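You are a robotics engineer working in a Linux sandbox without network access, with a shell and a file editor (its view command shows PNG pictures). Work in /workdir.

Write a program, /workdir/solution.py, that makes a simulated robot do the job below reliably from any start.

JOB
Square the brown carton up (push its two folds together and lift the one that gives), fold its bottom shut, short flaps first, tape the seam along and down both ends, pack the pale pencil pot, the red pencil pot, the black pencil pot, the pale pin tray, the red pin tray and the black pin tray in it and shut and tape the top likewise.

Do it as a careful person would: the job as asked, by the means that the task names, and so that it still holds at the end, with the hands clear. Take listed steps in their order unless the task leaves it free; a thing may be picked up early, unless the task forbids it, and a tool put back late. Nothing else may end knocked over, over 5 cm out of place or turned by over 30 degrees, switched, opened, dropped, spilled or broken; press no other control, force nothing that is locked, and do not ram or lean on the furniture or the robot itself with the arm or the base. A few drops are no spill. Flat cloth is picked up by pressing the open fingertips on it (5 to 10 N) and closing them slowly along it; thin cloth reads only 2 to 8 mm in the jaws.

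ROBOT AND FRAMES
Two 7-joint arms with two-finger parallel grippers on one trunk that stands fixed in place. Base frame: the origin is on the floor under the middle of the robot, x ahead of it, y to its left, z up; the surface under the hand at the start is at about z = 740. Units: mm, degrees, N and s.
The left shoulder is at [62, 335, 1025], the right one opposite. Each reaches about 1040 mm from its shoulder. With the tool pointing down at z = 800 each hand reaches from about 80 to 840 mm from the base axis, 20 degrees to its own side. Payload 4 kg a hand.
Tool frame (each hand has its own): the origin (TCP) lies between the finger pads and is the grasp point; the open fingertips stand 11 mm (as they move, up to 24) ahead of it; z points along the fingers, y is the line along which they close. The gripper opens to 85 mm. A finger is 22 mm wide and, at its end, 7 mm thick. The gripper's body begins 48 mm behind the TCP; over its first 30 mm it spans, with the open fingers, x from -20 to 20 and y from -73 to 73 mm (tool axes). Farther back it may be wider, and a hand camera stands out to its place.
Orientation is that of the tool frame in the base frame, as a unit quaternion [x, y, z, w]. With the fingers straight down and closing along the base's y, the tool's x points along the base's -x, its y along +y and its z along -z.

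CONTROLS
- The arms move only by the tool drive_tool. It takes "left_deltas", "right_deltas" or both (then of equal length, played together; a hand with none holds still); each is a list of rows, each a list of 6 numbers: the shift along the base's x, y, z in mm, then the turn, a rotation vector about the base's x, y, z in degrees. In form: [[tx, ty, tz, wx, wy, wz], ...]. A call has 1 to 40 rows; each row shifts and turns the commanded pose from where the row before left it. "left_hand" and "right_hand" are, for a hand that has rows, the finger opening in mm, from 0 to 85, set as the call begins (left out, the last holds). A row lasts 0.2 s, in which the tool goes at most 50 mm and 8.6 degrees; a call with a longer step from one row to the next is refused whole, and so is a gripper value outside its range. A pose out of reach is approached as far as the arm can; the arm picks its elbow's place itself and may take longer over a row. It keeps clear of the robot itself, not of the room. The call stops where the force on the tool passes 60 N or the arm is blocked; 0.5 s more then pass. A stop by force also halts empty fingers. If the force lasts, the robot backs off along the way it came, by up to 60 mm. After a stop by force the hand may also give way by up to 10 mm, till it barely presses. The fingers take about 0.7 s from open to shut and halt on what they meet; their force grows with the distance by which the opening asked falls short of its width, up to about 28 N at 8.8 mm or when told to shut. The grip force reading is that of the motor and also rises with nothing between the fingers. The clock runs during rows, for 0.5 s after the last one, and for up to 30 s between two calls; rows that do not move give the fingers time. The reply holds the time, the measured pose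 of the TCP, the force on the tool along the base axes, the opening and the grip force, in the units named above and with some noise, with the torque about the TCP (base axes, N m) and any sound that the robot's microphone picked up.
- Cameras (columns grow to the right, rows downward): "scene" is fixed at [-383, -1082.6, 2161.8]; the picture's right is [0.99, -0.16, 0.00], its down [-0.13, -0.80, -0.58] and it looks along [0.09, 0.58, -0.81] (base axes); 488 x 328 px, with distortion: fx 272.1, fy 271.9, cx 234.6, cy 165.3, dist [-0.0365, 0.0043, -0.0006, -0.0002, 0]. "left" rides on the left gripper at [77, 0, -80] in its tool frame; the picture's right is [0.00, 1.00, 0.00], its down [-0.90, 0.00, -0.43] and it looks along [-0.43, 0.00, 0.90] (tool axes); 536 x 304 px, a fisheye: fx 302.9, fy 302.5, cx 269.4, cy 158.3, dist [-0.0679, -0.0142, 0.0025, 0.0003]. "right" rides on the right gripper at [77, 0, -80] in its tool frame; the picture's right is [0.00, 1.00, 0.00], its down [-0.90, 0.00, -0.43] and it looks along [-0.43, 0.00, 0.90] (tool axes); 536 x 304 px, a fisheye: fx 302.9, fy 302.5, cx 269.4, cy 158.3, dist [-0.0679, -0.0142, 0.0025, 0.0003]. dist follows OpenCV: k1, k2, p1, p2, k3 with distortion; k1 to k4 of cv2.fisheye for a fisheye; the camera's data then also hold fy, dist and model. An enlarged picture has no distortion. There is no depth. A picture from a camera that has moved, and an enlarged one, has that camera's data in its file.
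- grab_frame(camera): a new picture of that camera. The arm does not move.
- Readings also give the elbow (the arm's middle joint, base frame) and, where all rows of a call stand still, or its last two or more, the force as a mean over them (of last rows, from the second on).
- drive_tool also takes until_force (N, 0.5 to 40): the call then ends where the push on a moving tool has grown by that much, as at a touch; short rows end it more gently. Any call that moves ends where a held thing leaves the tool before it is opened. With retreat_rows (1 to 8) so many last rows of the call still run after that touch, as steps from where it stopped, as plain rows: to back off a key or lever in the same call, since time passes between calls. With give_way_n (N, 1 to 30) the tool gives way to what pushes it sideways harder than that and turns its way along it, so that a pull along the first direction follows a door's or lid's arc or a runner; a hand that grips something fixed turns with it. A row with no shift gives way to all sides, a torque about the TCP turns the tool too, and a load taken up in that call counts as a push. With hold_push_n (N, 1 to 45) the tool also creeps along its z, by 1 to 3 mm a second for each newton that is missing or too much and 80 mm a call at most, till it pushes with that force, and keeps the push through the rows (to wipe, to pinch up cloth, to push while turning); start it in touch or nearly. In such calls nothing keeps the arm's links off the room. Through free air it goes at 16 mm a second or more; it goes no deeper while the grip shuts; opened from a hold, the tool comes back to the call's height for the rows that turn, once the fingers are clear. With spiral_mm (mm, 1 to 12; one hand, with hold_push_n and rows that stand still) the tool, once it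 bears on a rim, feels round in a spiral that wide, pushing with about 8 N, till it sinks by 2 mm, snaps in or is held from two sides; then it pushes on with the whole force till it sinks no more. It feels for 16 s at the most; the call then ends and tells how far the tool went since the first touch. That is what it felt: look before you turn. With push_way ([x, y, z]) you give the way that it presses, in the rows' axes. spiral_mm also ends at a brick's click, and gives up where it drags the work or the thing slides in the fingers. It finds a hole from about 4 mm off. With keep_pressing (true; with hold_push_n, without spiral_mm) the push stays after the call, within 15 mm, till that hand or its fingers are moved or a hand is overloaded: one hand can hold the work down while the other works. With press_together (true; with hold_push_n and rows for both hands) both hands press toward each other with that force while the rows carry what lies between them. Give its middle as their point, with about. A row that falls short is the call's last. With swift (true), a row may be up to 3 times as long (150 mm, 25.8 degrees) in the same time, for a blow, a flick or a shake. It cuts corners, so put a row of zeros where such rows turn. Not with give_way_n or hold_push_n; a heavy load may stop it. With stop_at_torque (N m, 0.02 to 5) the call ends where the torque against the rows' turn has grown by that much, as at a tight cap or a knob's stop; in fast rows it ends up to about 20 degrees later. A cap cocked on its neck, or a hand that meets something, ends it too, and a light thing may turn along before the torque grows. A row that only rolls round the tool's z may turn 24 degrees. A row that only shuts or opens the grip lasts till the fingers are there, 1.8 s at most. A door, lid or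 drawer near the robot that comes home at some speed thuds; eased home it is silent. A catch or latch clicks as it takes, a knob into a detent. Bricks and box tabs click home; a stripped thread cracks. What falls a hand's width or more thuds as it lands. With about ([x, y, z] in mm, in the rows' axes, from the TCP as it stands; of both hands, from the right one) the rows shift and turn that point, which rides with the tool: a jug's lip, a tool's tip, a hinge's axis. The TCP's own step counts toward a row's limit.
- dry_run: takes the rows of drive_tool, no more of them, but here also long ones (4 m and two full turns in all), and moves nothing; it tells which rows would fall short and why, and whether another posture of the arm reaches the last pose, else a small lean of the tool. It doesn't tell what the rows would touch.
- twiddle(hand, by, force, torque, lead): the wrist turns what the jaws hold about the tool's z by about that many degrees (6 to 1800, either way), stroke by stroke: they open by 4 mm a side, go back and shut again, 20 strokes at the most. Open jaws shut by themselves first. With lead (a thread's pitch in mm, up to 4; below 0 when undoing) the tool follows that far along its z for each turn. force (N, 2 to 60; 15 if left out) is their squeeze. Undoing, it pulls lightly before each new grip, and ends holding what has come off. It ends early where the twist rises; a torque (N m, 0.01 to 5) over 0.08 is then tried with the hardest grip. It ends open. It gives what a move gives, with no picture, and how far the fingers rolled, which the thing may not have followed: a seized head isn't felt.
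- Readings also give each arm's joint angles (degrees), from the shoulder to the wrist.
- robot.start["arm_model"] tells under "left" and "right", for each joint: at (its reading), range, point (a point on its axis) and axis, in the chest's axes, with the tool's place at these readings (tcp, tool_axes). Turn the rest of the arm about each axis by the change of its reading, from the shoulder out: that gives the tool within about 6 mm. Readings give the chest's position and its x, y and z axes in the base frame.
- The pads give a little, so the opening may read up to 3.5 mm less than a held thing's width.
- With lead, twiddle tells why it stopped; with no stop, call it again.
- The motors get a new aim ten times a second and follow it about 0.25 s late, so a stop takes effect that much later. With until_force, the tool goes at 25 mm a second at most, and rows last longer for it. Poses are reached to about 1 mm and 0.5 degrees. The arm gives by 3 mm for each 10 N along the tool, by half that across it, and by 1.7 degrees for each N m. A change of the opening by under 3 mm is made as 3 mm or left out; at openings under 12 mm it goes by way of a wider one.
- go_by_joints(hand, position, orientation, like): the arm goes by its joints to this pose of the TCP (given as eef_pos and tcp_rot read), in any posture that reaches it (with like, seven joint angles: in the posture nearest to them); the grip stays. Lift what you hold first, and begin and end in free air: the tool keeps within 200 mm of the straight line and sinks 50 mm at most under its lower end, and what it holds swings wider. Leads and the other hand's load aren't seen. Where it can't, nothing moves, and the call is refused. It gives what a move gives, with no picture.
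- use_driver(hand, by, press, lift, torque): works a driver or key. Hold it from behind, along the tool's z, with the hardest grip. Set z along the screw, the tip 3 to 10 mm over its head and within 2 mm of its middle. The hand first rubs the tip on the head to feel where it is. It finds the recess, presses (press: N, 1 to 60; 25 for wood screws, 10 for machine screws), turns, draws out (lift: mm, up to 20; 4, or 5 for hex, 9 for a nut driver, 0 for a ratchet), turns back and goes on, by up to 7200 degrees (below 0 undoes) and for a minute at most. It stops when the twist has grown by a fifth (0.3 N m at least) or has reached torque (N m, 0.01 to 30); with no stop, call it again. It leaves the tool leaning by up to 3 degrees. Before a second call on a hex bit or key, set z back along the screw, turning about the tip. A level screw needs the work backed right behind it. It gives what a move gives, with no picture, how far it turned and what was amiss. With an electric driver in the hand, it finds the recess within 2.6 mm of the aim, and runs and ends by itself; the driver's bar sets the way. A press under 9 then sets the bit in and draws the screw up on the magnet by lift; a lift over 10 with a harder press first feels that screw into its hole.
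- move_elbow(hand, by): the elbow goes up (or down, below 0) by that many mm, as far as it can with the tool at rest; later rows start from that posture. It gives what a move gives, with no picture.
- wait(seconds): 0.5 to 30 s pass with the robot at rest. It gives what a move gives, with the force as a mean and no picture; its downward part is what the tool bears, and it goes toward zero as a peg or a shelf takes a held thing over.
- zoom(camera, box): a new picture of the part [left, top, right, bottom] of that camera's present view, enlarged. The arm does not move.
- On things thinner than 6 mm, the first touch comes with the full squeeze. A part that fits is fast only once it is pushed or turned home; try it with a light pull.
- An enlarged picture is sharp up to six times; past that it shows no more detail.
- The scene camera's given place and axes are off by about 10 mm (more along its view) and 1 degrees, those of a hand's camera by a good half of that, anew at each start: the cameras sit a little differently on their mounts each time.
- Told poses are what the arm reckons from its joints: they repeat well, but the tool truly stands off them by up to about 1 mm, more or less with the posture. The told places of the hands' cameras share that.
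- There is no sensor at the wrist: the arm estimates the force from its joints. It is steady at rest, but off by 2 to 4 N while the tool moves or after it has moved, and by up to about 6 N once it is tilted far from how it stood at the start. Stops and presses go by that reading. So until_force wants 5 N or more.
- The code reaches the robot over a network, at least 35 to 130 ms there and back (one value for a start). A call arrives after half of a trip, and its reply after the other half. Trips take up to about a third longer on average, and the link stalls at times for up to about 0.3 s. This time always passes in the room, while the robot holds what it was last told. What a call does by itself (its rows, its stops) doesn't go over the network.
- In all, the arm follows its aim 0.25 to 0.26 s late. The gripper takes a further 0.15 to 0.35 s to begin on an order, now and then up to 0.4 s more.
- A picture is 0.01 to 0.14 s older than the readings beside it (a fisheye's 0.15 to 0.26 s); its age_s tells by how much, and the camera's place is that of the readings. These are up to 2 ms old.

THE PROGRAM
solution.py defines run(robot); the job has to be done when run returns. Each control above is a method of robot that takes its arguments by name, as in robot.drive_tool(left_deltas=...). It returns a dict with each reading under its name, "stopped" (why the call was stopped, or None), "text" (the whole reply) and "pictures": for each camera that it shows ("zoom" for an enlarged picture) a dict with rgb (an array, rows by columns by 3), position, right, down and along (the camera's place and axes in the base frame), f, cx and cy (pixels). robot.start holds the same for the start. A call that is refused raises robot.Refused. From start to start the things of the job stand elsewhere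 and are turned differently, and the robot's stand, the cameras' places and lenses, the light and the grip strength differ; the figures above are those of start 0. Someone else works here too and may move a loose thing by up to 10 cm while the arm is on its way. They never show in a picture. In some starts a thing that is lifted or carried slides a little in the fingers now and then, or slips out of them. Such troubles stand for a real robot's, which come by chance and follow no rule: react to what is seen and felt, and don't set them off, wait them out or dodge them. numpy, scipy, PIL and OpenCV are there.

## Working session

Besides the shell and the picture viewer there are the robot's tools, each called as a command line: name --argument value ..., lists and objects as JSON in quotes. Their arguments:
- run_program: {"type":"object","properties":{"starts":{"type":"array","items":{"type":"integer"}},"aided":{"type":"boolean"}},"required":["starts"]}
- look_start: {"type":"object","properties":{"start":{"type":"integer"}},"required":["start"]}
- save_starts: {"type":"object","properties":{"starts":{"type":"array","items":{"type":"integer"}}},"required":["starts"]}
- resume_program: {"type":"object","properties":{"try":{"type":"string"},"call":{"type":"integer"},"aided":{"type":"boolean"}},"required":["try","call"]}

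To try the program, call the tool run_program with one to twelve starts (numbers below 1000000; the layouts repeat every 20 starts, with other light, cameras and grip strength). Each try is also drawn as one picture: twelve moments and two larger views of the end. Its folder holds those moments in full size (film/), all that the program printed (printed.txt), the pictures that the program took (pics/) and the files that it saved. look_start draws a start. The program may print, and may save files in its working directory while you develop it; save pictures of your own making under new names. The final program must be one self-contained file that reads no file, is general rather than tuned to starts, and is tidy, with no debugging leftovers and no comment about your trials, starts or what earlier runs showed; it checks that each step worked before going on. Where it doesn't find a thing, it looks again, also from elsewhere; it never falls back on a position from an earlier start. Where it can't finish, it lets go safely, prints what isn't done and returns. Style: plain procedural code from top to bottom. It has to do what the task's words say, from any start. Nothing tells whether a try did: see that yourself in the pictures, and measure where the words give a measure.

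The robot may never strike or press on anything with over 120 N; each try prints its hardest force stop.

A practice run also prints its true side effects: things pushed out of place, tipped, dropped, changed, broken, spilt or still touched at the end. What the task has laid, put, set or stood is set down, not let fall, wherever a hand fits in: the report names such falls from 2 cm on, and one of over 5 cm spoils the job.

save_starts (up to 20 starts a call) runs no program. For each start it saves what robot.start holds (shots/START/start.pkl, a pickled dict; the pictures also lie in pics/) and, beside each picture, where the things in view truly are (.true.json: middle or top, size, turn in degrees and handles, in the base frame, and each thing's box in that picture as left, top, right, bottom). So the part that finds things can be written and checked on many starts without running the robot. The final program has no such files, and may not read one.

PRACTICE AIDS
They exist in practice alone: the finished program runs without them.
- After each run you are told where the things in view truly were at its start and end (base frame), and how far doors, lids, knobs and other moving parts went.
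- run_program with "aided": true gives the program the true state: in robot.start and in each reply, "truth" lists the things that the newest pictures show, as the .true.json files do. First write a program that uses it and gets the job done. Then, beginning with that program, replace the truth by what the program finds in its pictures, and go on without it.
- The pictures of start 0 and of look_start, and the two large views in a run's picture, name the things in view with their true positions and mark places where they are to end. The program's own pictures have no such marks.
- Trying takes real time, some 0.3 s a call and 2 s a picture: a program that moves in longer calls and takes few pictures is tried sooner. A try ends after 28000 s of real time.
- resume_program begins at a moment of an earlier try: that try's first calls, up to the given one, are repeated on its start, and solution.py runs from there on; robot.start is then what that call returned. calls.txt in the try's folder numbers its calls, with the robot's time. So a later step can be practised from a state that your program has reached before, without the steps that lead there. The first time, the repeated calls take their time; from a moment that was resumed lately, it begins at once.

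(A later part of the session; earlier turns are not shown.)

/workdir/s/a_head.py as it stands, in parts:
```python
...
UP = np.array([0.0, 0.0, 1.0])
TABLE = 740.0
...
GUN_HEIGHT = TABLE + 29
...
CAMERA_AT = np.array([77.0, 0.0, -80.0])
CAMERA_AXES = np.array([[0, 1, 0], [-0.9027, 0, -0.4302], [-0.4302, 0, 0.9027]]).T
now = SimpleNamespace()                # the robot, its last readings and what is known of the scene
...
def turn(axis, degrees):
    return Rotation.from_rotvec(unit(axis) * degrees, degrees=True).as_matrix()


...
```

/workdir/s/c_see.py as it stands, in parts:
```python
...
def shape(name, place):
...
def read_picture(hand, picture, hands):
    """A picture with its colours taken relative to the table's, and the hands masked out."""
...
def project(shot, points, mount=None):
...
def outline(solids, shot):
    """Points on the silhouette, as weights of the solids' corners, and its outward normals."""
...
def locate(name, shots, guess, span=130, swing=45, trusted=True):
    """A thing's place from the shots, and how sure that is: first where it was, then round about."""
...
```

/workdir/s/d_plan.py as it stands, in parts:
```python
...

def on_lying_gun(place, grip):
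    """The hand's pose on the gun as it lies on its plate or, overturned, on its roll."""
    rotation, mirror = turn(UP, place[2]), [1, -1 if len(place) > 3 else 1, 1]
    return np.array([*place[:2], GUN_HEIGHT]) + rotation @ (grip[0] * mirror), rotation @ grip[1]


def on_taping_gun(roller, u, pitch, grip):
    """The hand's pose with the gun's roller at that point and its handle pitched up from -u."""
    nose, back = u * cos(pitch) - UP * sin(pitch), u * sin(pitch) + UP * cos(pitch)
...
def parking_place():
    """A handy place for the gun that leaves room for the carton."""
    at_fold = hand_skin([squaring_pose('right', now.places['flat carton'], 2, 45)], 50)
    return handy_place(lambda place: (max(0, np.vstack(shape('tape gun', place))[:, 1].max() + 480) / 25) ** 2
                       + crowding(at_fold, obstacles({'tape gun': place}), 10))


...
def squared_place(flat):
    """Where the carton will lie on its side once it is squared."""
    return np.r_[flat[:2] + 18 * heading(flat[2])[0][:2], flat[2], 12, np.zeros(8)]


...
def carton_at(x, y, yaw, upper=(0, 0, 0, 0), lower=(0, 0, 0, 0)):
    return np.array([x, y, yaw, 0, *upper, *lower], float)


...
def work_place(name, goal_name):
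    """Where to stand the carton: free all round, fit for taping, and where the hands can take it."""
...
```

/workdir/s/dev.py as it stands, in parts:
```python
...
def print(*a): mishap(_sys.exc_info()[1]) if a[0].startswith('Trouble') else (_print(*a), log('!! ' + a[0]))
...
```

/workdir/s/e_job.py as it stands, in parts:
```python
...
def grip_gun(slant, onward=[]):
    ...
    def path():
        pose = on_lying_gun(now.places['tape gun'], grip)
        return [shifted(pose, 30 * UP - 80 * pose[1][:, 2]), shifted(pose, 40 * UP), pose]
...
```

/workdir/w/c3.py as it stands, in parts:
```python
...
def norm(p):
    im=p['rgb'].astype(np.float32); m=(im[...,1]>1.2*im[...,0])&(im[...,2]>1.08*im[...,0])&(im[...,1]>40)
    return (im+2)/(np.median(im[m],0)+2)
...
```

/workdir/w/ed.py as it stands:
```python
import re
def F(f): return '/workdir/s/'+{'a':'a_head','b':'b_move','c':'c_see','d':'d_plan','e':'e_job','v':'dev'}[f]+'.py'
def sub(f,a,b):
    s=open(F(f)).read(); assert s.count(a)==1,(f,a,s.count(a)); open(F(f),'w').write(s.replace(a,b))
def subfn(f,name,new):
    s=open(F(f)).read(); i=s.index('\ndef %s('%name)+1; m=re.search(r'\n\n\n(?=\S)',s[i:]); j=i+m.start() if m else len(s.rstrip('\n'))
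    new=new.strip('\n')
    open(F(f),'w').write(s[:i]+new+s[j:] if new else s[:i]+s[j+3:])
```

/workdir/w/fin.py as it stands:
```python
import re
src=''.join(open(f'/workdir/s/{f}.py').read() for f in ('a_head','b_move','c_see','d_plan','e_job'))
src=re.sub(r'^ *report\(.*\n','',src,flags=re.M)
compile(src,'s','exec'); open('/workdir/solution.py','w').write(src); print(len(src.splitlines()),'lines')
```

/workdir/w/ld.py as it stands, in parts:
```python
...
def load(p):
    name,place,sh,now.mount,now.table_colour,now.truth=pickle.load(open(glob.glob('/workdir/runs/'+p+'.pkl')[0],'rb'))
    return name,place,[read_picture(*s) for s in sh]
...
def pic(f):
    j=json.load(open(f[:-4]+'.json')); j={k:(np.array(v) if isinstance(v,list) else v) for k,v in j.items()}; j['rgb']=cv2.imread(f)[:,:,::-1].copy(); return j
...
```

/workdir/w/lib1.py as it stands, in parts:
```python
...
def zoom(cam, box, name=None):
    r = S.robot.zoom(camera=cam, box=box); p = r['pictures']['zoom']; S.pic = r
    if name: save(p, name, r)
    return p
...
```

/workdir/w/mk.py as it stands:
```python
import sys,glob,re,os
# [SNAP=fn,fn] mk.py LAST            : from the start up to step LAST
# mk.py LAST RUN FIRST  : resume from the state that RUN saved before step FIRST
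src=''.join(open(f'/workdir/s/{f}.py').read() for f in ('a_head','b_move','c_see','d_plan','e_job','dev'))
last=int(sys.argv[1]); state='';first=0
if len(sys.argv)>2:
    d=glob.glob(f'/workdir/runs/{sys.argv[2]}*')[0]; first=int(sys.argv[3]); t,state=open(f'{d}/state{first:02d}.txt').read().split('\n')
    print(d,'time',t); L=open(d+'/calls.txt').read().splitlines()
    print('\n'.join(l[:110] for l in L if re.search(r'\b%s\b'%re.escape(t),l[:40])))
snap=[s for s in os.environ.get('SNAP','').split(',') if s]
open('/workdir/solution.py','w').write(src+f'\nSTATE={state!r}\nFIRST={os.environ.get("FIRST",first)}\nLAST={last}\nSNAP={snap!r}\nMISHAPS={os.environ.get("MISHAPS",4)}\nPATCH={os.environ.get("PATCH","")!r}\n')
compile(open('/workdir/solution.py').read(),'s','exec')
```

View /workdir/w/o.png

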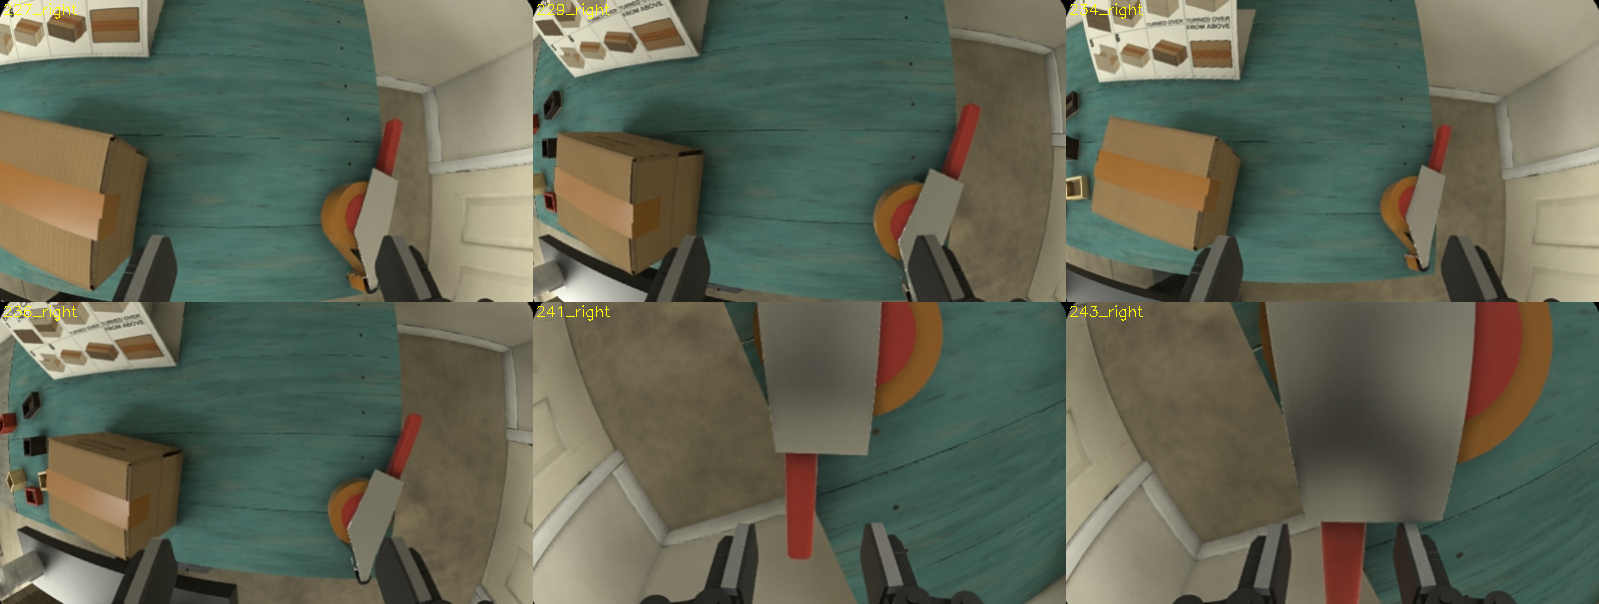

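```bash
cd /workdir/w; cat > t33.py <<'E'
import ld
from ld import *
now.__dict__.update(pickle.load(open('st127.pkl','rb')))
del now.places['flat carton']; now.places['inverted carton']=carton_at(426,-257,-100,upper=(90,)*4)
def shot(n,gap,run='092_start127',h='right'):
    p=pic(f'/workdir/runs/{run}/pics/{n}_{h}.png'); R=np.column_stack([p[k] for k in ('right','down','along')])@CAMERA_AXES.T
    return read_picture(h,p,{h:((p['position']-R@CAMERA_AT,R),gap)})
ims=[]
g=np.array([422,-737,157,180,0,0.])
for ns,gap in (((234,236),85),((241,),45),((243,),45),((270,),45)):
    S=[shot(n,gap) for n in ns]; place,sure=locate('tape gun',S,g); print(ns,place,sure)
    s=S[-1]; im=np.ascontiguousarray(s.picture['rgb'][:,:,::-1]); so=shape('tape gun',place); w,n=outline(so,s)
    for q in project(s,w@np.vstack(so)): cv2.circle(im,tuple(q.round().astype(int).tolist()),0,(0,255,255),-1)
    for x in (-20,-30,-40,-50):
        P=np.array([[x,y,TABLE+56] for y in (-10,40)])@turn(UP,157).T+[422,-737,0]
        a,b=project(s,P).round().astype(int); cv2.line(im,tuple(a.tolist()),tuple(b.tolist()),(255,255,0),1)
    pose=s.hands['right'][0]; print('  tcp in true gun frame',(pose[0]-[422,-737,767])@turn(UP,157))
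    ims.append(im)
cv2.imwrite('o.png',cv2.resize(np.vstack([np.hstack(ims[:2]),np.hstack(ims[2:])]),None,fx=1.4,fy=1.4))
E
OMP_NUM_THREADS=1 python3 t33.py
```

```text
(234, 236) [ 422.54 -734.    158.49  179.99    0.      0.01] 0.8405797101449275
  tcp in true gun frame [ -21.32 -119.8   396.15]
(241,) [ 423.92 -737.53  157.32  179.88    0.     -0.09] 0.8987341772151899
  tcp in true gun frame [-49.35  12.77 114.85]
(243,) [ 422.89 -737.02  156.91  179.64    0.     -0.25] 0.890625
  tcp in true gun frame [-51.17  16.67  44.59]
(270,) [ 422.49 -736.81  156.92  179.64    0.     -0.25] 0.8908045977011494
  tcp in true gun frame [-48.82  16.43  47.71]
```

View /workdir/w/o.png

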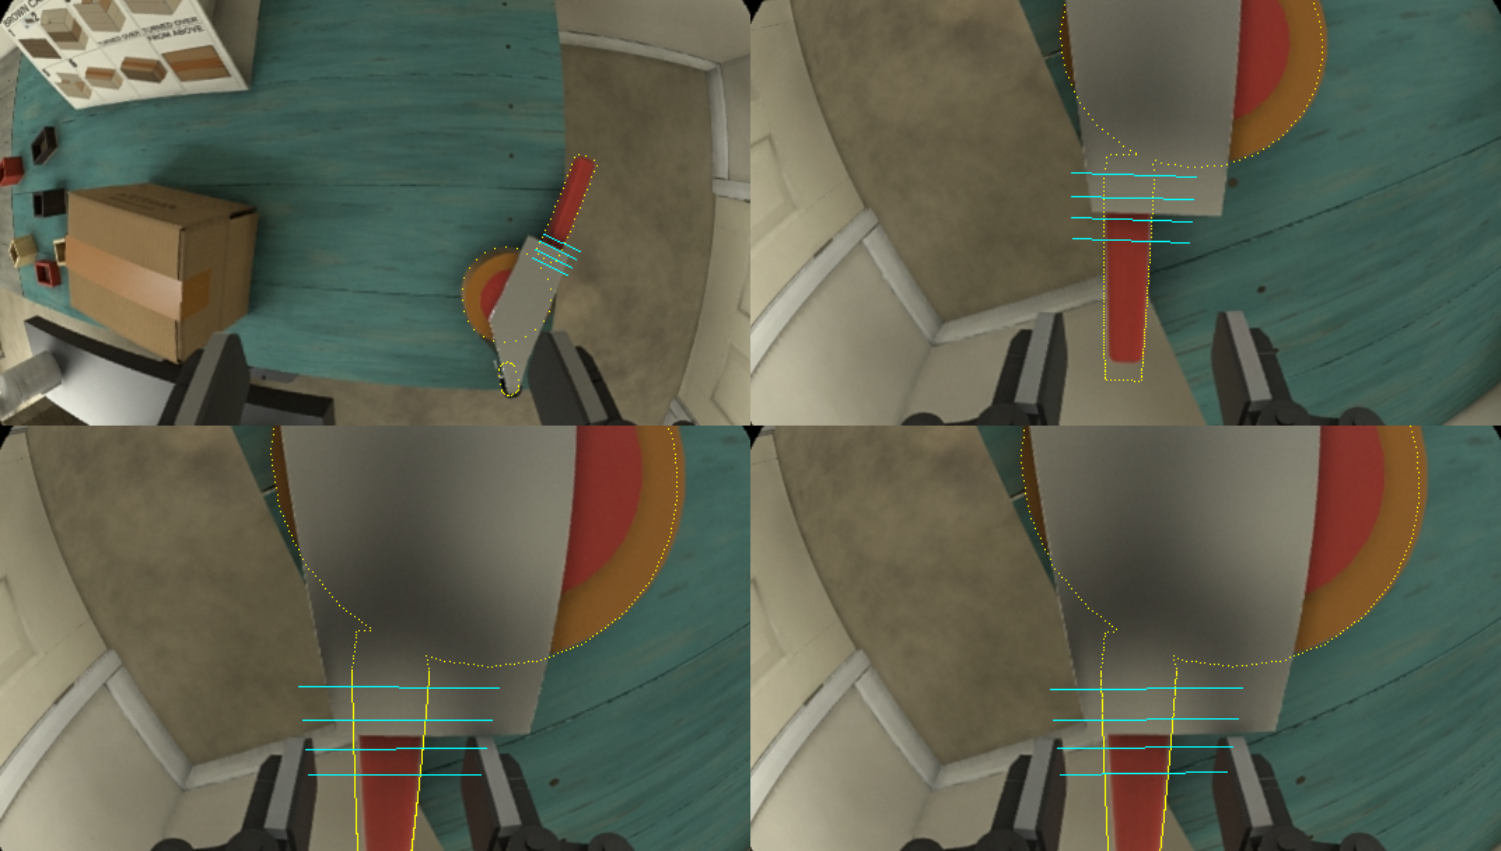

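```bash
cd /workdir/w; cat > e4.py <<'E'
from ed import *
subfn('d','on_lying_gun','''
def on_lying_gun(place, grip):
    """The hand's pose on the gun as it lies on its plate. Overturned, it is taken further from the plate,
    which is then on top."""
    rotation, (x, y, z) = turn(UP, place[2]), grip[0]
    spot = (min(x, -78), -y, z) if len(place) > 3 else (x, y, z)
    return np.array([*place[:2], GUN_HEIGHT]) + rotation @ spot, rotation @ grip[1]
''')
E
python3 e4.py; cat > t34.py <<'E'
import ld
from ld import *
now.__dict__.update(pickle.load(open('st127.pkl','rb')))
now.gun_parking=parking_place(); now.places['tape gun']=now.gun_parking; flat=now.places.pop('flat carton')
now.places['lying carton']=squared_place(flat); now.planned={'inverted carton':work_place('lying carton','inverted carton')}; del now.places['lying carton']
print(now.gun_parking,now.planned)
now.places['inverted carton']=carton_at(426,-257,-100,upper=(90,)*4); now.places['tape gun']=np.array([422,-737,157,180,0,0.])
K=('mount','table_colour','places','table_edges','gun_home','gun_parking','planned')
open('/workdir/runs/092_start127/state05.txt','w').write('981\n'+base64.b64encode(zlib.compress(pickle.dumps({k:getattr(now,k) for k in K}))).decode())
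E
OMP_NUM_THREADS=1 python3 t34.py; cd ..; PATCH="now.outcomes=[]; now.step=5; look_again()" python3 w/mk.py 7 092_start127 5; tail -3 runs/092_start127/calls.txt; sed -n 100,175p runs/092_start126/calls.txt | awk '{printf "%s:%s:%s ", $1,$2,substr($4,1,2)}'
```

```text
[ 551.06 -544.91    8.93] {'inverted carton': array([ 420., -340.,  -80.,    0.,    0.,    0.,    0.,    0.,    0.,    0.,    0.,    0.])}
/workdir/runs/092_start127 time 981
368 981.2 s drive_tool
366 972.4 s drive_tool
367 980.0 s go_by_joints
368 981.2 s drive_tool
100:289.0:gr 101:293.7:dr 102:295.7:dr 103:297.3:dr 104:299.7:dr 105:302.5:dr 106:306.5:dr 107:308.8:dr 108:313.8:dr 109:315.7:dr 110:319.1:dr 111:321.1:dr 112:326.7:dr 113:327.6:mo 114:328.6:mo 115:328.7:gr 116:332.5:dr 117:333.4:mo 118:334.3:mo 119:337.8:dr 120:338.7:mo 121:339.6:mo 122:342.6:dr 123:345.0:dr 124:347.6:dr 125:350.7:dr 126:352.5:dr 127:354.1:dr 128:355.7:dr 129:361.1:dr 130:363.4:dr 131:364.8:dr 132:365.8:dr 133:366.9:dr 134:367.7:dr 135:372.9:go 136:374.1:dr 137:383.3:dr 138:384.9:dr 139:385.0:gr 140:389.7:dr 141:392.1:dr 142:393.6:dr 143:393.7:gr 144:396.1:dr 145:398.6:dr 146:399.4:dr 147:405.0:dr 148:406.1:dr 149:406.1:gr 150:406.3:gr 151:408.3:dr 152:411.8:go 153:413.5:dr 154:414.5:dr 155:414.7:gr 156:414.8:gr 157:445.6:dr 158:451.2:go 159:461.2:go 160:462.7:dr 161:462.8:gr 162:463.0:gr 163:469.9:dr 164:472.2:dr 165:473.4:dr 166:474.9:dr 167:476.4:dr 168:477.9:dr 169:479.3:dr 170:480.7:dr 171:482.1:dr 172:483.7:dr 173:485.2:dr 174:487.0:dr 175:489.6:dr 
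```

resume_program --try "092_start127" --call 368 --aided true

```text
start 127: the program ran to its end; ended at 1279 s after 104 calls; force stops 0; side effects: none; picture: runs/093_start127/film.png
truly, at the start (base frame, mm): brown carton middle [349.0, -135.0, 742.0], turned -73.0 degrees; pale pencil pot middle [384.0, 294.0, 775.0], turned -53.0 degrees; brown carton inside top [308.0, -147.0, 823.0], turned -73.0 degrees; red pencil pot middle [576.0, 346.0, 775.0], turned -66.0 degrees; black pencil pot middle [497.0, 120.0, 775.0], turned 90.0 degrees; pale pin tray middle [399.0, 75.0, 757.0], turned -81.0 degrees; red pin tray middle [339.0, 194.0, 757.0], turned -88.0 degrees; black pin tray middle [618.0, 173.0, 757.0], turned 113.0 degrees; brown carton left top flap middle [421.0, -81.0, 748.0], turned to 0.0 degrees (shut 90.0, open 0.0); brown carton front top flap middle [434.0, -109.0, 742.0], turned to 0.0 degrees (shut 90.0, open 0.0); brown carton left wall middle [340.0, -106.0, 748.0], turned to 2.0 degrees (shut 90.0, open 0.0); brown carton back top flap middle [480.0, -262.0, 751.0], turned to 0.0 degrees (shut 90.0, open 0.0); brown carton back wall middle [395.0, -288.0, 751.0], turned to 178.0 degrees (shut 90.0, open 0.0); brown carton left bottom flap middle [259.0, -130.0, 748.0], turned to 0.0 degrees (shut 90.0, open 0.0); brown carton front bottom flap middle [264.0, -160.0, 742.0], turned to 0.0 degrees (shut 90.0, open 0.0); brown carton back bottom flap middle [309.0, -313.0, 751.0], turned to 0.0 degrees (shut 90.0, open 0.0)
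truly, at the end (base frame, mm): brown carton middle [512.0, -274.0, 790.0], turned -71.0 degrees; pale pencil pot middle [384.0, 294.0, 775.0], turned -53.0 degrees; brown carton inside top [435.0, -300.0, 748.0], turned -71.0 degrees; red pencil pot middle [576.0, 346.0, 775.0], turned -66.0 degrees; black pencil pot middle [497.0, 120.0, 775.0], turned 90.0 degrees; pale pin tray middle [399.0, 75.0, 757.0], turned -81.0 degrees; red pin tray middle [339.0, 194.0, 757.0], turned -88.0 degrees; black pin tray middle [618.0, 173.0, 757.0], turned 113.0 degrees; brown carton right top flap middle [472.0, -407.0, 875.0], turned to 0.3 degrees (shut 90.0, open 0.0); brown carton left top flap middle [399.0, -196.0, 875.0], turned to 0.1 degrees (shut 90.0, open 0.0); brown carton back top flap middle [359.0, -329.0, 879.0], turned to 1.2 degrees (shut 90.0, open 0.0); brown carton front top flap middle [513.0, -274.0, 879.0], turned to -0.4 degrees (shut 90.0, open 0.0); brown carton right wall middle [472.0, -408.0, 790.0], turned to 88.9 degrees (shut 90.0, open 0.0); brown carton left wall middle [399.0, -196.0, 790.0], turned to 88.9 degrees (shut 90.0, open 0.0); brown carton back wall middle [358.0, -330.0, 790.0], turned to 91.1 degrees (shut 90.0, open 0.0); red tape gun middle [552.0, -544.0, 769.0], turned 9.0 degrees
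truly, parts that move: brown carton left top flap turns from 90 (shut) to 0 (open) degrees: 0 at the start, 0 to 0.1 on the way, 0.1 at the end; brown carton front top flap turns from 90 (shut) to 0 (open) degrees: 0 at the start, -0.5 to 1.7 on the way, -0.4 at the end; brown carton left wall turns from 90 (shut) to 0 (open) degrees: 2 at the start, 2 to 133.7 on the way, 88.9 at the end; brown carton back top flap turns from 90 (shut) to 0 (open) degrees: 0 at the start, -0.7 to 2.4 on the way, 1.2 at the end; brown carton back wall turns from 90 (shut) to 0 (open) degrees: 178 at the start, 46.3 to 178 on the way, 91.1 at the end; brown carton left bottom flap turns from 90 (shut) to 0 (open) degrees: 0 at the start, 0 to 93.5 on the way, 89.7 at the end; brown carton front bottom flap turns from 90 (shut) to 0 (open) degrees: 0 at the start, 0 to 90.4 on the way, 90 at the end; brown carton back bottom flap turns from 90 (shut) to 0 (open) degrees: 0 at the start, -3.1 to 90.3 on the way, 90 at the end
```

```bash
cd /workdir; grep -v "carry \|roll " runs/093_start127/log.txt | cut -c1-120 | head -40; cat > solution.py <<'E'
import numpy as np, cv2
def run(robot):
    print(robot.start['text'])
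    p = robot.grab_frame(camera='scene')['pictures']['scene']
    d = np.array([430, -150, 1100.]) - p['position']; x, y, z = d @ p['right'], d @ p['down'], d @ p['along']; u, v = p['cx'] + p['f'] * x / z, p['cy'] + p['f'] * y / z; h = 520 * p['f'] / np.linalg.norm(d)
    r = robot.zoom(camera='scene', box=[int(u - h), int(v - h), int(u + h), int(v + h)])
    cv2.imwrite('zz.png', r['pictures']['zoom']['rgb'][:, :, ::-1])
E
```

```text
  991 inverted carton [ 425 -258 -100    2   90   90   91   85    0    0    1    1] 0.97 err [-0.4  0.9  0. ] lb=90 fb=9
  991 inverted carton [ 425 -258 -100    2   90   90   91   85    0    0    1    1] 0.97 err [-0.4  0.9  0. ] lb=90 fb=9
  1014 tape gun [ 423.3 -738.4  156.4  179.9   -0.    -0. ] 0.90 err [ 1.3 -1.4 -0.6]
  1017 tape gun [ 423.7 -739.2  156.6  179.8    0.    -0.1] 0.72 err [ 1.7 -2.2 -0.4]
  1040 tape gun [ 421.7 -616.9   44.5  180.    -0.     0.5] 0.83 err [-3.3 -1.9 -0.5]
  1058 tape gun [ 425.  -613.3   44.7  180.     0.     0.5] 0.83 err [ 0.   1.7 -0.3]
  1102 tape gun [ 403.1 -588.8   44.7] 0.94 err [-0.9  0.2  0.7]
  1102 tape gun [ 403.1 -588.8   44.7] 0.94 err [-0.9  0.2  0.7]
5 tape its bottom t 1101.9
  1109 inverted carton [ 425 -258 -100    2   90   90   86   85    1    1    2    3] 0.99 err [-0.4  1.3  0. ] rb=90 lb=
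  1109 inverted carton [ 425 -258 -100    2   90   90   86   85    1    1    2    3] 0.99 err [-0.4  1.3  0. ] rb=90 lb=
  1109 tape [1. 1. 1.] 0.00 
  1114 tape gun [ 401.2 -589.3   44.9] 0.94 err [-2.8 -0.3  0.9]
  1116 tape gun [ 401.6 -589.2   45.1] 0.99 err [-2.4 -0.2  1.1]
  1130 tape gun [ 550.2 -543.2    9.6] 0.99 err [-1.8  0.8  0.6]
6 stand it upright t 1129.9
  1180 inverted carton [ 421 -256  -99    3   90   90   83   87   -1   -1    1    3] 0.89 err [-4.   3.1  0. ] lb=90 fb=
  1220 lying carton [ 474 -288  -70   -1   -2    0    0   -4   90   90   90   90] 0.96 err [ 0.4  0.4 -0.5] fb=90 lb=90 
  1220 upright carton [ 445 -300  -70    0    6   -5   -3    5   90   90   90   90] 0.84 err [-28.9 -11.5 -33.5] fb=90 l
  1220 lying carton [ 396 -315  -70   -1   90   90   90   90    0   -1    0   -2] 0.90 err [-77.8 -27.3  -0.5] fb=90 lb=
  1220 inverted carton [ 441 -306  -70    0   90   90   82   91   -3    3   -1    0] 0.83 err [-32.9 -17.7  45.5] fb=90 
  1220 lying carton [ 474 -288  -70   -1   -2    0    0   -4   90   90   88   90] 0.97 err [ 0.4  0.4 -0.5] fb=90 lb=90 
  1238 lying carton [ 474 -289  -70    0    1    0    0   -9   90   90   88   90] 0.98 err [ 0.3 -1.  -0.5] lb=90 fb=90 
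  1279 lying carton [ 470 -282  -71   -5    1    1  -13   13   90   90   91   90] 0.82 err [34.7 19.7 32.7] rt=0 lt=0 bt
  1279 upright carton [ 436 -301  -71    0    1   -6    1    1   90   90   90   90] 0.93 err [0.  1.1 0. ] rt=0 lt=0 bt=
  1279 lying carton [ 398 -308  -71   -5   90   90   89   90   -1    2   -1    9] 0.83 err [-37.1  -5.6  32.7] rt=0 lt=0
  1279 inverted carton [ 436 -303  -71   -2   90   90   80   88   -2    1    0   -1] 0.89 err [ 0.9 -0.9 79. ] rt=0 lt=0
  1279 upright carton [ 436 -301  -71    0    1   -6    1    1   90   90   90   90] 0.93 err [0.  1.1 0. ] rt=0 lt=0 bt=
```

resume_program --try "092_start126" --call 129

```text
start 126: the program ran to its end; ended at 361 s after 2 calls; force stops 0; side effects: tape gun is still touched; picture: runs/094_start126/film.png
truly, at the start (base frame, mm): brown carton middle [554.0, -135.0, 742.0], turned -114.0 degrees; pale pencil pot middle [470.0, 316.0, 775.0], turned 123.0 degrees; brown carton inside top [516.0, -118.0, 823.0], turned -114.0 degrees; red pencil pot middle [593.0, 303.0, 775.0], turned 141.0 degrees; black pencil pot middle [425.0, 182.0, 775.0], turned 172.0 degrees; pale pin tray middle [428.0, 88.0, 757.0], turned 42.0 degrees; red pin tray middle [537.0, 163.0, 757.0], turned 21.0 degrees; black pin tray middle [748.0, 122.0, 757.0], turned 135.0 degrees; brown carton left wall middle [567.0, -108.0, 748.0], turned to 2.0 degrees (shut 90.0, open 0.0); brown carton left bottom flap middle [489.0, -73.0, 748.0], turned to 0.0 degrees (shut 90.0, open 0.0); brown carton front bottom flap middle [473.0, -98.0, 742.0], turned to 0.0 degrees (shut 90.0, open 0.0); brown carton back wall middle [488.0, -281.0, 751.0], turned to 178.0 degrees (shut 90.0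, open 0.0); brown carton back bottom flap middle [407.0, -244.0, 751.0], turned to 0.0 degrees (shut 90.0, open 0.0); brown carton left top flap middle [644.0, -143.0, 748.0], turned to 0.0 degrees (shut 90.0, open 0.0); brown carton front top flap middle [635.0, -172.0, 742.0], turned to 0.0 degrees (shut 90.0, open 0.0); brown carton back top flap middle [569.0, -317.0, 751.0], turned to 0.0 degrees (shut 90.0, open 0.0)
truly, at the end (base frame, mm): brown carton middle [381.0, -276.0, 869.0], turned -93.0 degrees; pale pencil pot middle [470.0, 316.0, 775.0], turned 123.0 degrees; brown carton inside top [463.0, -280.0, 911.0], turned -93.0 degrees; red pencil pot middle [593.0, 303.0, 775.0], turned 141.0 degrees; black pencil pot middle [425.0, 182.0, 775.0], turned 172.0 degrees; pale pin tray middle [428.0, 88.0, 757.0], turned 42.0 degrees; red pin tray middle [537.0, 163.0, 757.0], turned 21.0 degrees; black pin tray middle [748.0, 122.0, 757.0], turned 135.0 degrees; red tape gun middle [529.0, -106.0, 1112.0], turned -98.0 degrees; brown carton left bottom flap middle [466.0, -210.0, 913.0], turned to 89.9 degrees (shut 90.0, open 0.0); brown carton left wall middle [469.0, -169.0, 869.0], turned to 89.4 degrees (shut 90.0, open 0.0); brown carton back bottom flap middle [504.0, -284.0, 917.0], turned to 90.2 degrees (shut 90.0, open 0.0); brown carton front bottom flap middle [422.0, -278.0, 917.0], turned to 90.2 degrees (shut 90.0, open 0.0); brown carton back wall middle [545.0, -286.0, 869.0], turned to 90.6 degrees (shut 90.0, open 0.0); brown carton right bottom flap middle [460.0, -352.0, 913.0], turned to 89.9 degrees (shut 90.0, open 0.0); brown carton left top flap middle [469.0, -169.0, 784.0], turned to 0.0 degrees (shut 90.0, open 0.0)
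truly, parts that move: brown carton left wall turns from 90 (shut) to 0 (open) degrees: 2 at the start, 2 to 134.2 on the way, 89.4 at the end; brown carton left bottom flap turns from 90 (shut) to 0 (open) degrees: 0 at the start, 0 to 93.9 on the way, 89.9 at the end; brown carton front bottom flap turns from 90 (shut) to 0 (open) degrees: 0 at the start, 0 to 90.5 on the way, 90.2 at the end; brown carton back wall turns from 90 (shut) to 0 (open) degrees: 178 at the start, 45.9 to 178 on the way, 90.6 at the end; brown carton back bottom flap turns from 90 (shut) to 0 (open) degrees: 0 at the start, -2.9 to 90.3 on the way, 90.2 at the end; brown carton left top flap turns from 90 (shut) to 0 (open) degrees: 0 at the start, 0 to 0 on the way, 0 at the end; brown carton front top flap turns from 90 (shut) to 0 (open) degrees: 0 at the start, -0.3 to 1.8 on the way, -0.1 at the end; brown carton back top flap turns from 90 (shut) to 0 (open) degrees: 0 at the start, -0.3 to 4 on the way, 2 at the end
time: 361.1
left_eef_pos: [577.4, -83.2, 1134.9]
left_tcp_rot: [0.913, -0.056, -0.155, 0.374]
left_force: [1.6, 0.7, 2.0]
left_wrist_torque: [0.21, 0.08, -0.29]
left_finger_gap: 0.0
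left_grasp_force: 24.4
left_joint angles: [13.0, 58.9, -42.3, 18.0, -12.1, 101.8, -31.6]
left_elbow: [410.0, 255.9, 1246.1]
right_eef_pos: [531.6, -67.9, 1144.9]
right_tcp_rot: [-0.086, 0.909, -0.232, 0.335]
right_force: [-0.3, 1.9, -5.6]
right_wrist_torque: [0.07, 0.17, -0.16]
right_finger_gap: 22.1
right_grasp_force: 30.1
right_joint angles: [19.8, 32.7, -59.7, 78.9, -106.2, -98.7, -66.3]
right_elbow: [271.9, -263.2, 1382.2]
right joints allow a turn about the tool's z of: [110.0, -240.0]
chest position: [0.0, -0.1, 1024.7]
chest axes: [[1.0, -0.0001, 0.0], [0.0001, 1.0, 0.0001], [0.0, -0.0001, 1.0]]
stops so far: 1
stopped in row 9 (left hand): the arm was blocked; the commanded pose is now the measured one
```

```bash
cd /workdir; python3 w/fin.py; cp runs/094_start126/zz.png w/o.png
```

```text
2031 lines
```

View /workdir/w/o.png

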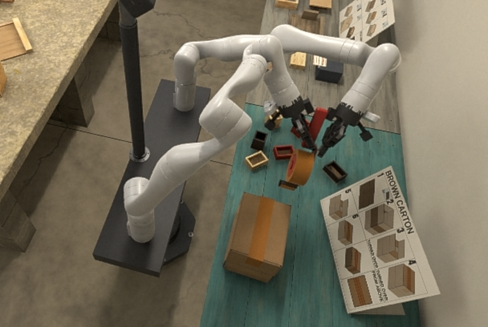

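```bash
cd /workdir; ls; grep -n "def lay_tape" -A95 s/e_job.py
```

```text
pics
runs
s
s_bak1
s_bak10
s_bak11
s_bak12
s_bak13
s_bak14
s_bak2
s_bak3
s_bak4
s_bak5
s_bak6
s_bak7
s_bak8
s_bak9
shots
solution.py
start0
w
495:def lay_tape(name):
496-    """One strip: up the right end, along the seam and down the left end, where it is torn off."""
497-    top, u, v = top_of(name)
498-
499-    def on_wall(*where):
500-        return roller_on_wall(top, u, now.grip, *where)
501-
502-    def on_top(*where):
503-        return roller_on_top(top, u, now.grip, *where)
504-
505-    def roll(*poses, step=5):
506-        move({'right': poses}, step=step, swing=4, rest=2, give=20)
507-        report('roll', None, now.last['text'].count('rip,'), [])
508-        if gap_of('right') > 28:
509-            raise Failed('the tape gun has twisted in the fingers')
510-
511-    def raise_elbow():
512-        """At its highest the elbow keeps the forearm off the mast."""
513-        for _ in range(2):
514-            command('move_elbow', hand='right', by=200)
515-
516-    def press(pose_at, normal):
517-        """Set the roller down with the force that lays tape. Returns the stand-off at which it has it."""
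518-        free, stand_off = force_on('right'), 0
519-        for count in range(6):
520-            roll(pose_at(stand_off), step=3)
521-            missing = 8 - (force_on('right') - free) @ normal
522-            if abs(missing) < 1.5 + 0.3 * count:
523-                return stand_off
524-            stand_off -= np.clip(missing, -5, 5) * (1 if missing > 6 else 0.6)
525-        raise Failed('the roller does not find the carton')
526-
527-    if apart(now.places['tape gun'], now.gun_parking) > 30:
528-        slide_gun(handy_place())
529-    grip_gun(50)
530-    carry_gun(taping_path(name, now.places[name])[:2])
531-    command('move_elbow', hand='right', by=80)
532-    check_grip()
533-    straddle, steady = steadying_poses(name, now.places[name])
534-    travel({'left': [shifted(straddle, 90 * UP), straddle, shifted(straddle, 40 * UP), shifted(steady, 40 * UP), steady]}, 80)
535-    top, u, v = check_still(name, ['left'])
536-    now.outcomes = [(name, with_flaps(name, 90, 90, 90, 90))]
537-    move({'left': [shifted(straddle, -17 * UP)]}, step=7, give=25)
538-
539-    move({'right': [on_wall(1, -LEG, 0, 20)]}, step=25)
540-    roll(on_wall(1, -LEG, 0, 7))
541-    stand_off = press(lambda s: on_wall(1, -LEG, 8, s), u)
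542-    roll(on_wall(1, -6, 8, stand_off))
543-    roll(on_top(110, 120, 0, 6), on_top(98, 118, 0, 6), step=3)
544-    stand_off = press(lambda s: on_top(98, 118, 8, s), UP)
545-    roll(on_top(0, 118, 8, stand_off))
546-
547-    move({'left': [shifted(straddle, 40 * UP)]}, {'left': 85}, step=10)
548-    move({'left': [shifted(steady, 40 * UP), shifted(steady, 8 * UP)]}, {'left': 0}, step=20, give=25)
549-    move({'left': [shifted(steady, -17 * UP)]}, step=4, give=25)
550-    roll(*[on_top(0, pitch, 2, stand_off) for pitch in np.linspace(118, 40, 12)], step=45)
551-    raise_elbow()
552-    check_grip()
553-    for along in (0, -50):
554-        roll(on_top(along, 40, 8, stand_off), on_top(along - 51, 39, 8, stand_off))
555-        raise_elbow()
556-    roll(on_wall(-1, 8, 0, 2), on_wall(-1, 0, 0, 2), step=3)
557-    stand_off = press(lambda s: on_wall(-1, -8, 8, s - 6), -u)
558-    roll(on_wall(-1, -LEG, 8, stand_off - 6))
559-    roll(on_wall(-1, -LEG, 0, 10), on_wall(-1, -LEG, 0, 95), step=8)
560-
561-    move({'left': [shifted(steady, 40 * UP)]}, step=10, give=25)
562-    move({'left': [shifted(steady, 200 * UP + [0, 150, 0])]}, give=np.inf)
563-    move({'right': [on_wall(-1, 50, 0, 70)]}, step=25)
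564-    carry_gun([on_top(170, 100, 0, 35)])
565-    put_gun_down(now.gun_parking)
566-
567-
568-def tape_seam(name):
569-    if not (now.places[name][6:8].mean() > 65 and tape_is_on(name)):
570-        bring_back(name)
571-        lay_tape(name)
572-        if not tape_is_on(name):
573-            raise Failed('the tape does not cover the seam and both ends')
574-    if apart(now.places['tape gun'], now.gun_parking) > 30:
575-        bring_gun(now.gun_parking)
576-
577-
578-# ---------------------------------------------------------------- packing
579-
580-def lower(hand, put, leeway):
581-    """Lower a pot or tray to its pose, or within the leeway of it, feeling round for a way where it catches.
582-    Returns whether it stands."""
583-    for count, nudge in enumerate([(0, 0), (0, 0), (-6, 0), (6, 0), (0, -6), (0, 6), *product((-9, 9), (-6, 6))]):
584-        goal = shifted(put, put[1] @ [*nudge, 0])
585-        move({hand: [shifted(goal, UP * (now.aim[hand][0][2] - goal[0][2]))]}, step=5, give=10)
586-        move({hand: [shifted(goal, -4 * UP)]}, step=5, rest=1, touch=6, give=10)
587-        report('put', None, pose_of(hand)[0][2] - put[0][2], [])
588-        if pose_of(hand)[0][2] < put[0][2] + (leeway if count else 8):
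589-            return True
590-        move({hand: [shifted(now.aim[hand], 8 * UP)]}, step=5, give=10)
```

```bash
cd /workdir; cat s/b_move.py
```

```text
# ---------------------------------------------------------------- the arms' kinematics

def read_arms(start):
    chest = np.array(start['chest position'])
    now.arm = {}
    for hand in HANDS:
        model = start['arm_model'][hand]
        axes = np.array([unit(axis) for axis in model['axis']])
        now.arm[hand] = SimpleNamespace(
            at=np.array(model['at']), range=np.array(model['range']), points=np.array(model['point']) + chest,
            axes=axes, cross=[np.cross(np.eye(3), axis) for axis in axes], tcp=np.array(model['tcp']) + chest,
            tool=Rotation.from_matrix(np.array(model['tool_axes']).T).as_matrix())


def forward(hand, postures):
    """For each posture: the tool's position and rotation, and the joints' points and axes."""
    arm, points, axes = now.arm[hand], [], []
    sines, cosines = sin(postures - arm.at)[..., None, None], cos(postures - arm.at)[..., None, None]
    rotation, shift = np.tile(np.eye(3), (len(postures), 1, 1)), 0
    for i, cross in enumerate(arm.cross):
        points.append(rotation @ arm.points[i] + shift)
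        axes.append(rotation @ arm.axes[i])
        rotation = rotation @ (np.eye(3) + sines[:, i] * cross + (1 - cosines[:, i]) * (cross @ cross))
        shift = points[i] - rotation @ arm.points[i]
    return rotation @ arm.tcp + shift, rotation @ arm.tool, np.stack(points, 1), np.stack(axes, 1)


def inverse(hand, postures, pose, rounds):
    """Bend each posture toward the pose. Returns them, how far each misses it, and the elbows."""
    for _ in range(rounds):
        position, rotation, points, axes = forward(hand, postures)
        error = np.hstack([pose[0] - position,
                           300 * Rotation.from_matrix(pose[1] @ rotation.transpose(0, 2, 1)).as_rotvec()])
        miss = np.linalg.norm(error, axis=1)
        if miss.max() < 0.5:
            break
        levers = np.concatenate([np.cross(axes, position[:, None] - points), 300 * axes], axis=2)
        error *= np.minimum(1, 120 / (miss + 1e-9))[:, None]
        step = levers @ np.linalg.solve(levers.transpose(0, 2, 1) @ levers + 100 * np.eye(6), error[..., None])
        postures = postures + np.degrees(step[..., 0])
    return postures, miss, points[:, 3]


def in_steps(path, step, swing):
    poses = path[:1]
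    for position, rotation in path[1:]:
        start, rotation_vector = poses[-1], turn_between(poses[-1][1], rotation)
        count = int(max(np.linalg.norm(position - start[0]) / step, np.linalg.norm(rotation_vector) / swing)) + 1
        poses += [(start[0] + (position - start[0]) * k / count, spin(rotation_vector * k / count) @ start[1])
                  for k in range(1, count + 1)]
    return poses


def strain(hand, postures, path):
    """How awkward the path is from each posture: joint limits, reach and the elbow's place, each at its worst."""
    worst, limits = 0, now.arm[hand].range
    for pose in in_steps(path, 70, 18):
        postures, miss, elbow = inverse(hand, postures, pose, 5)
        room = np.minimum(postures - limits[:, 0], limits[:, 1] - postures)
        worst = np.maximum(worst, np.column_stack([
            np.maximum(0, 22 - room) ** 2 / 50, np.minimum(miss, 100) * (miss > 1), (postures[:, 2] / 120) ** 2,
            (np.maximum(0, 1150 - elbow[:, 2]) / 50) ** 2 + (1450 - elbow[:, 2]) / 300,
            (np.maximum(0, 200 + SIDE[hand] * elbow[:, 1]) / 90) ** 2,
            (np.maximum(0, 220 - np.linalg.norm(elbow[:, :2] - MAST, axis=1)) / 25) ** 2]))
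    return worst.sum(1)


def postures_for(hand, path):
    """Joint angles to begin the path with, and the strain of each."""
    bearing = SIDE[hand] * np.degrees(np.arctan2(path[0][0][1] + SIDE[hand] * 330, path[0][0][0] - 60))
    seeds = np.array([[bearing + 0.8 * swivel, 30, swivel, 90, twist, 70, 0]
                      for swivel in range(-90, 91, 20) for twist in (0, 90, -90)], float)
    postures, miss, _ = inverse(hand, seeds, path[0], 35)
    postures, limits = postures[miss < 1], now.arm[hand].range
    for joint in (1, 5):               # the shoulder and the wrist can each bend the other way
        flipped = postures.copy()
        flipped[:, joint] *= -1
        flipped[:, [joint - 1, joint + 1]] += 180
        postures = (np.vstack([postures, flipped]) + 180) % 360 - 180
    postures = postures[((postures > limits[:, 0]) & (postures < limits[:, 1])).all(1)]
    if not len(postures):
        return now.arm[hand].at[None], np.array([200.0])
    postures = postures[np.unique((postures / 12).round(), axis=0, return_index=True)[1]]
    return postures, strain(hand, postures, path)


def least_strain(hand, path):
    return postures_for(hand, path)[1].min()


def sweep(hand, first, last):
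    """The tool's positions and rotations as the joints turn evenly from one posture to another."""
    return forward(hand, np.linspace(first, last, 25))[:2]


def detour(hand, first, last):
    """The cost of going by the joints: how far they turn, and how far the tool swings."""
    return np.abs(last - first).max() / 200 + np.linalg.norm(np.diff(sweep(hand, first, last)[0], axis=0), axis=1).sum() / 500


# ---------------------------------------------------------------- moving

def command(control, **arguments):
    now.last = getattr(now.robot, control)(**arguments)
    return now.last['stopped']


def pose_of(hand):
    return np.array(now.last[hand + '_eef_pos'], float), Rotation.from_quat(now.last[hand + '_tcp_rot']).as_matrix()


def joints_of(hand):
    return np.array(now.last[hand + '_joint angles'], float)


def gap_of(hand):
    return now.last[hand + '_finger_gap']


def force_on(hand):
    return np.array(now.last[hand + '_force'], float)


def check_hold():
    """Fingers that have come shut have lost what they held."""
    if now.held and gap_of(now.holder) < (12 if now.held == 'tape gun' else 1.5):
        now.lost, now.held, now.lost_at = now.held, None, pose_of(now.holder)[0]
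        raise Failed(f'the {now.lost} has slipped out of the fingers')


def rows_to(ways, step, swing):
    """Rows that take the hands through their waypoints together, and the waypoint of each row."""
    rows, legs, at = {hand: [] for hand in ways}, [], dict(now.aim)
    for leg, poses in enumerate(zip(*ways.values())):
        deltas = [np.r_[pose[0] - at[hand][0], turn_between(at[hand][1], pose[1])] for hand, pose in zip(ways, poses)]
        count = int(max(max(np.linalg.norm(d[:3]) / step, np.linalg.norm(d[3:]) / swing) for d in deltas)) + 1
        for hand, delta in zip(ways, deltas):
            rows[hand] += [(delta / count).tolist()] * count
        legs += [leg] * count
        at = dict(zip(ways, poses))
    return rows, legs


def move(ways, gaps={}, step=45, swing=8, rest=0, give=6, touch=None):
    """Drive the hands through their waypoints; they must end within give mm of the last.
    With touch they stop where they meet that force, and the result tells if they did."""
    rows, legs = rows_to(ways, step, swing)
    options = {hand + '_hand': gap for hand, gap in gaps.items()} | ({'until_force': touch} if touch else {})
    for first in range(0, len(legs) + rest, 40):
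        began = now.last['time']
        stopped = command('drive_tool', **options,
                          **{hand + '_deltas': (rows[hand] + [[0] * 6] * rest)[first:first + 40] for hand in ways})
        if stopped:
            now.aim.update({hand: pose_of(hand) for hand in (ways if 'left the tool' in stopped else HANDS)})
        check_hold()
        if stopped and 'left the tool' in stopped:
            leg = legs[min(first + max(0, int((now.last['time'] - began - 1) / 0.2)), len(legs) - 1)]
            return move({hand: way[leg:] for hand, way in ways.items()}, gaps, step, swing, rest, give, touch)
        if stopped and touch:
            return True
        if stopped:
            raise Failed(stopped)
    missed = []
    for hand, way in ways.items():
        position, rotation = pose_of(hand)
        if np.linalg.norm(position - way[-1][0]) > give or np.linalg.norm(turn_between(rotation, way[-1][1])) > give / 2:
            missed.append(hand)
        now.aim[hand] = (position, rotation) if hand in missed or 'out of reach' in now.last['text'] else way[-1]
    if missed:
        raise OutOfReach(f'the {missed[0]} hand did not get where it should')
    return False


def descend(ways, step=5):
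    """Move on to where nothing should be in the way."""
    if move(ways, step=step, rest=1, touch=8):
        raise Failed('something is in the way of the fingers')


def set_fingers(hand, gap):
    move({hand: [now.aim[hand]]}, {hand: gap}, rest=6, give=20)


def raised(hand, pose, height):
    """The pose lifted to the height, and drawn toward the shoulder where the arm would not reach it there."""
    if pose[0][2] >= height:
        return pose
    pose = shifted(pose, UP * (height - pose[0][2]))
    wrist = pose[0] - WRIST * pose[1][:, 2] - SHOULDER[hand]
    level = wrist * [1, 1, 0]
    return shifted(pose, -unit(level) * max(0, np.linalg.norm(level) - np.sqrt(max(0, REACH ** 2 - wrist[2] ** 2))))


def go_by_joints(hand, pose, posture):
    """Go to the pose in that posture. Returns whether the arm has found a way."""
    try:
        stopped = command('go_by_joints', hand=hand, position=pose[0].tolist(), like=posture.tolist(),
                          orientation=Rotation.from_matrix(pose[1]).as_quat().tolist())
    except now.robot.Refused:
        return False
    now.aim[hand] = pose_of(hand)
    check_hold()
    if stopped:
        raise Failed(stopped)
    return True


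def change_posture(hand, pose, postures):
    """Go to the pose in the first posture that there is a way to, if need be by way of open space."""
    if not any(go_by_joints(hand, pose, posture) for posture in postures):
        open_space = np.array([400.0, -400 * SIDE[hand], 1220]), pose[1]
        if go_by_joints(hand, open_space, postures[0]):
            go_by_joints(hand, pose, postures[0])


def travel(paths, gap=None, height=1090, like=None, give=6, slack=0):
    """Take the hands over everything to the start of their paths, in postures that suit the rest,
    and near the posture like, if that is given."""
    move({hand: [raised(hand, now.aim[hand], height)] for hand in paths}, give=np.inf)
    for hand, path in paths.items():
        path, present = [raised(hand, path[0], height)] + path, joints_of(hand)
        postures, costs = postures_for(hand, path)
        costs += [detour(hand, present, posture) for posture in postures]
        if like is not None:
            costs += np.abs(postures - like).max(1) / 4
        if like is not None or strain(hand, present[None], [now.aim[hand]] + path)[0] > costs.min() + slack:
            change_posture(hand, path[0], [postures[i] for i in costs.argsort()[:5] if costs[i] < costs.min() + 3])
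    try:
        move({hand: [raised(hand, path[0], height), path[0]] for hand, path in paths.items()},
             {hand: gap for hand in paths if gap is not None and not (now.held and hand == now.holder)}, rest=1, give=give)
    except OutOfReach:
        if slack < 0:
            raise
        travel(paths, gap, height, like, give, -np.inf)


def other(hand):
    return HANDS[hand == 'left']


def stand_by(hand):
    """Take the hand out of the other's way."""
    pose = np.array([340.0, -700 * SIDE[hand], 1100]), tool_axes(-UP, np.array([1.0, 0, 0]))
    if np.linalg.norm(now.aim[hand][0] - pose[0]) > 20:
        travel({hand: [pose]})
```

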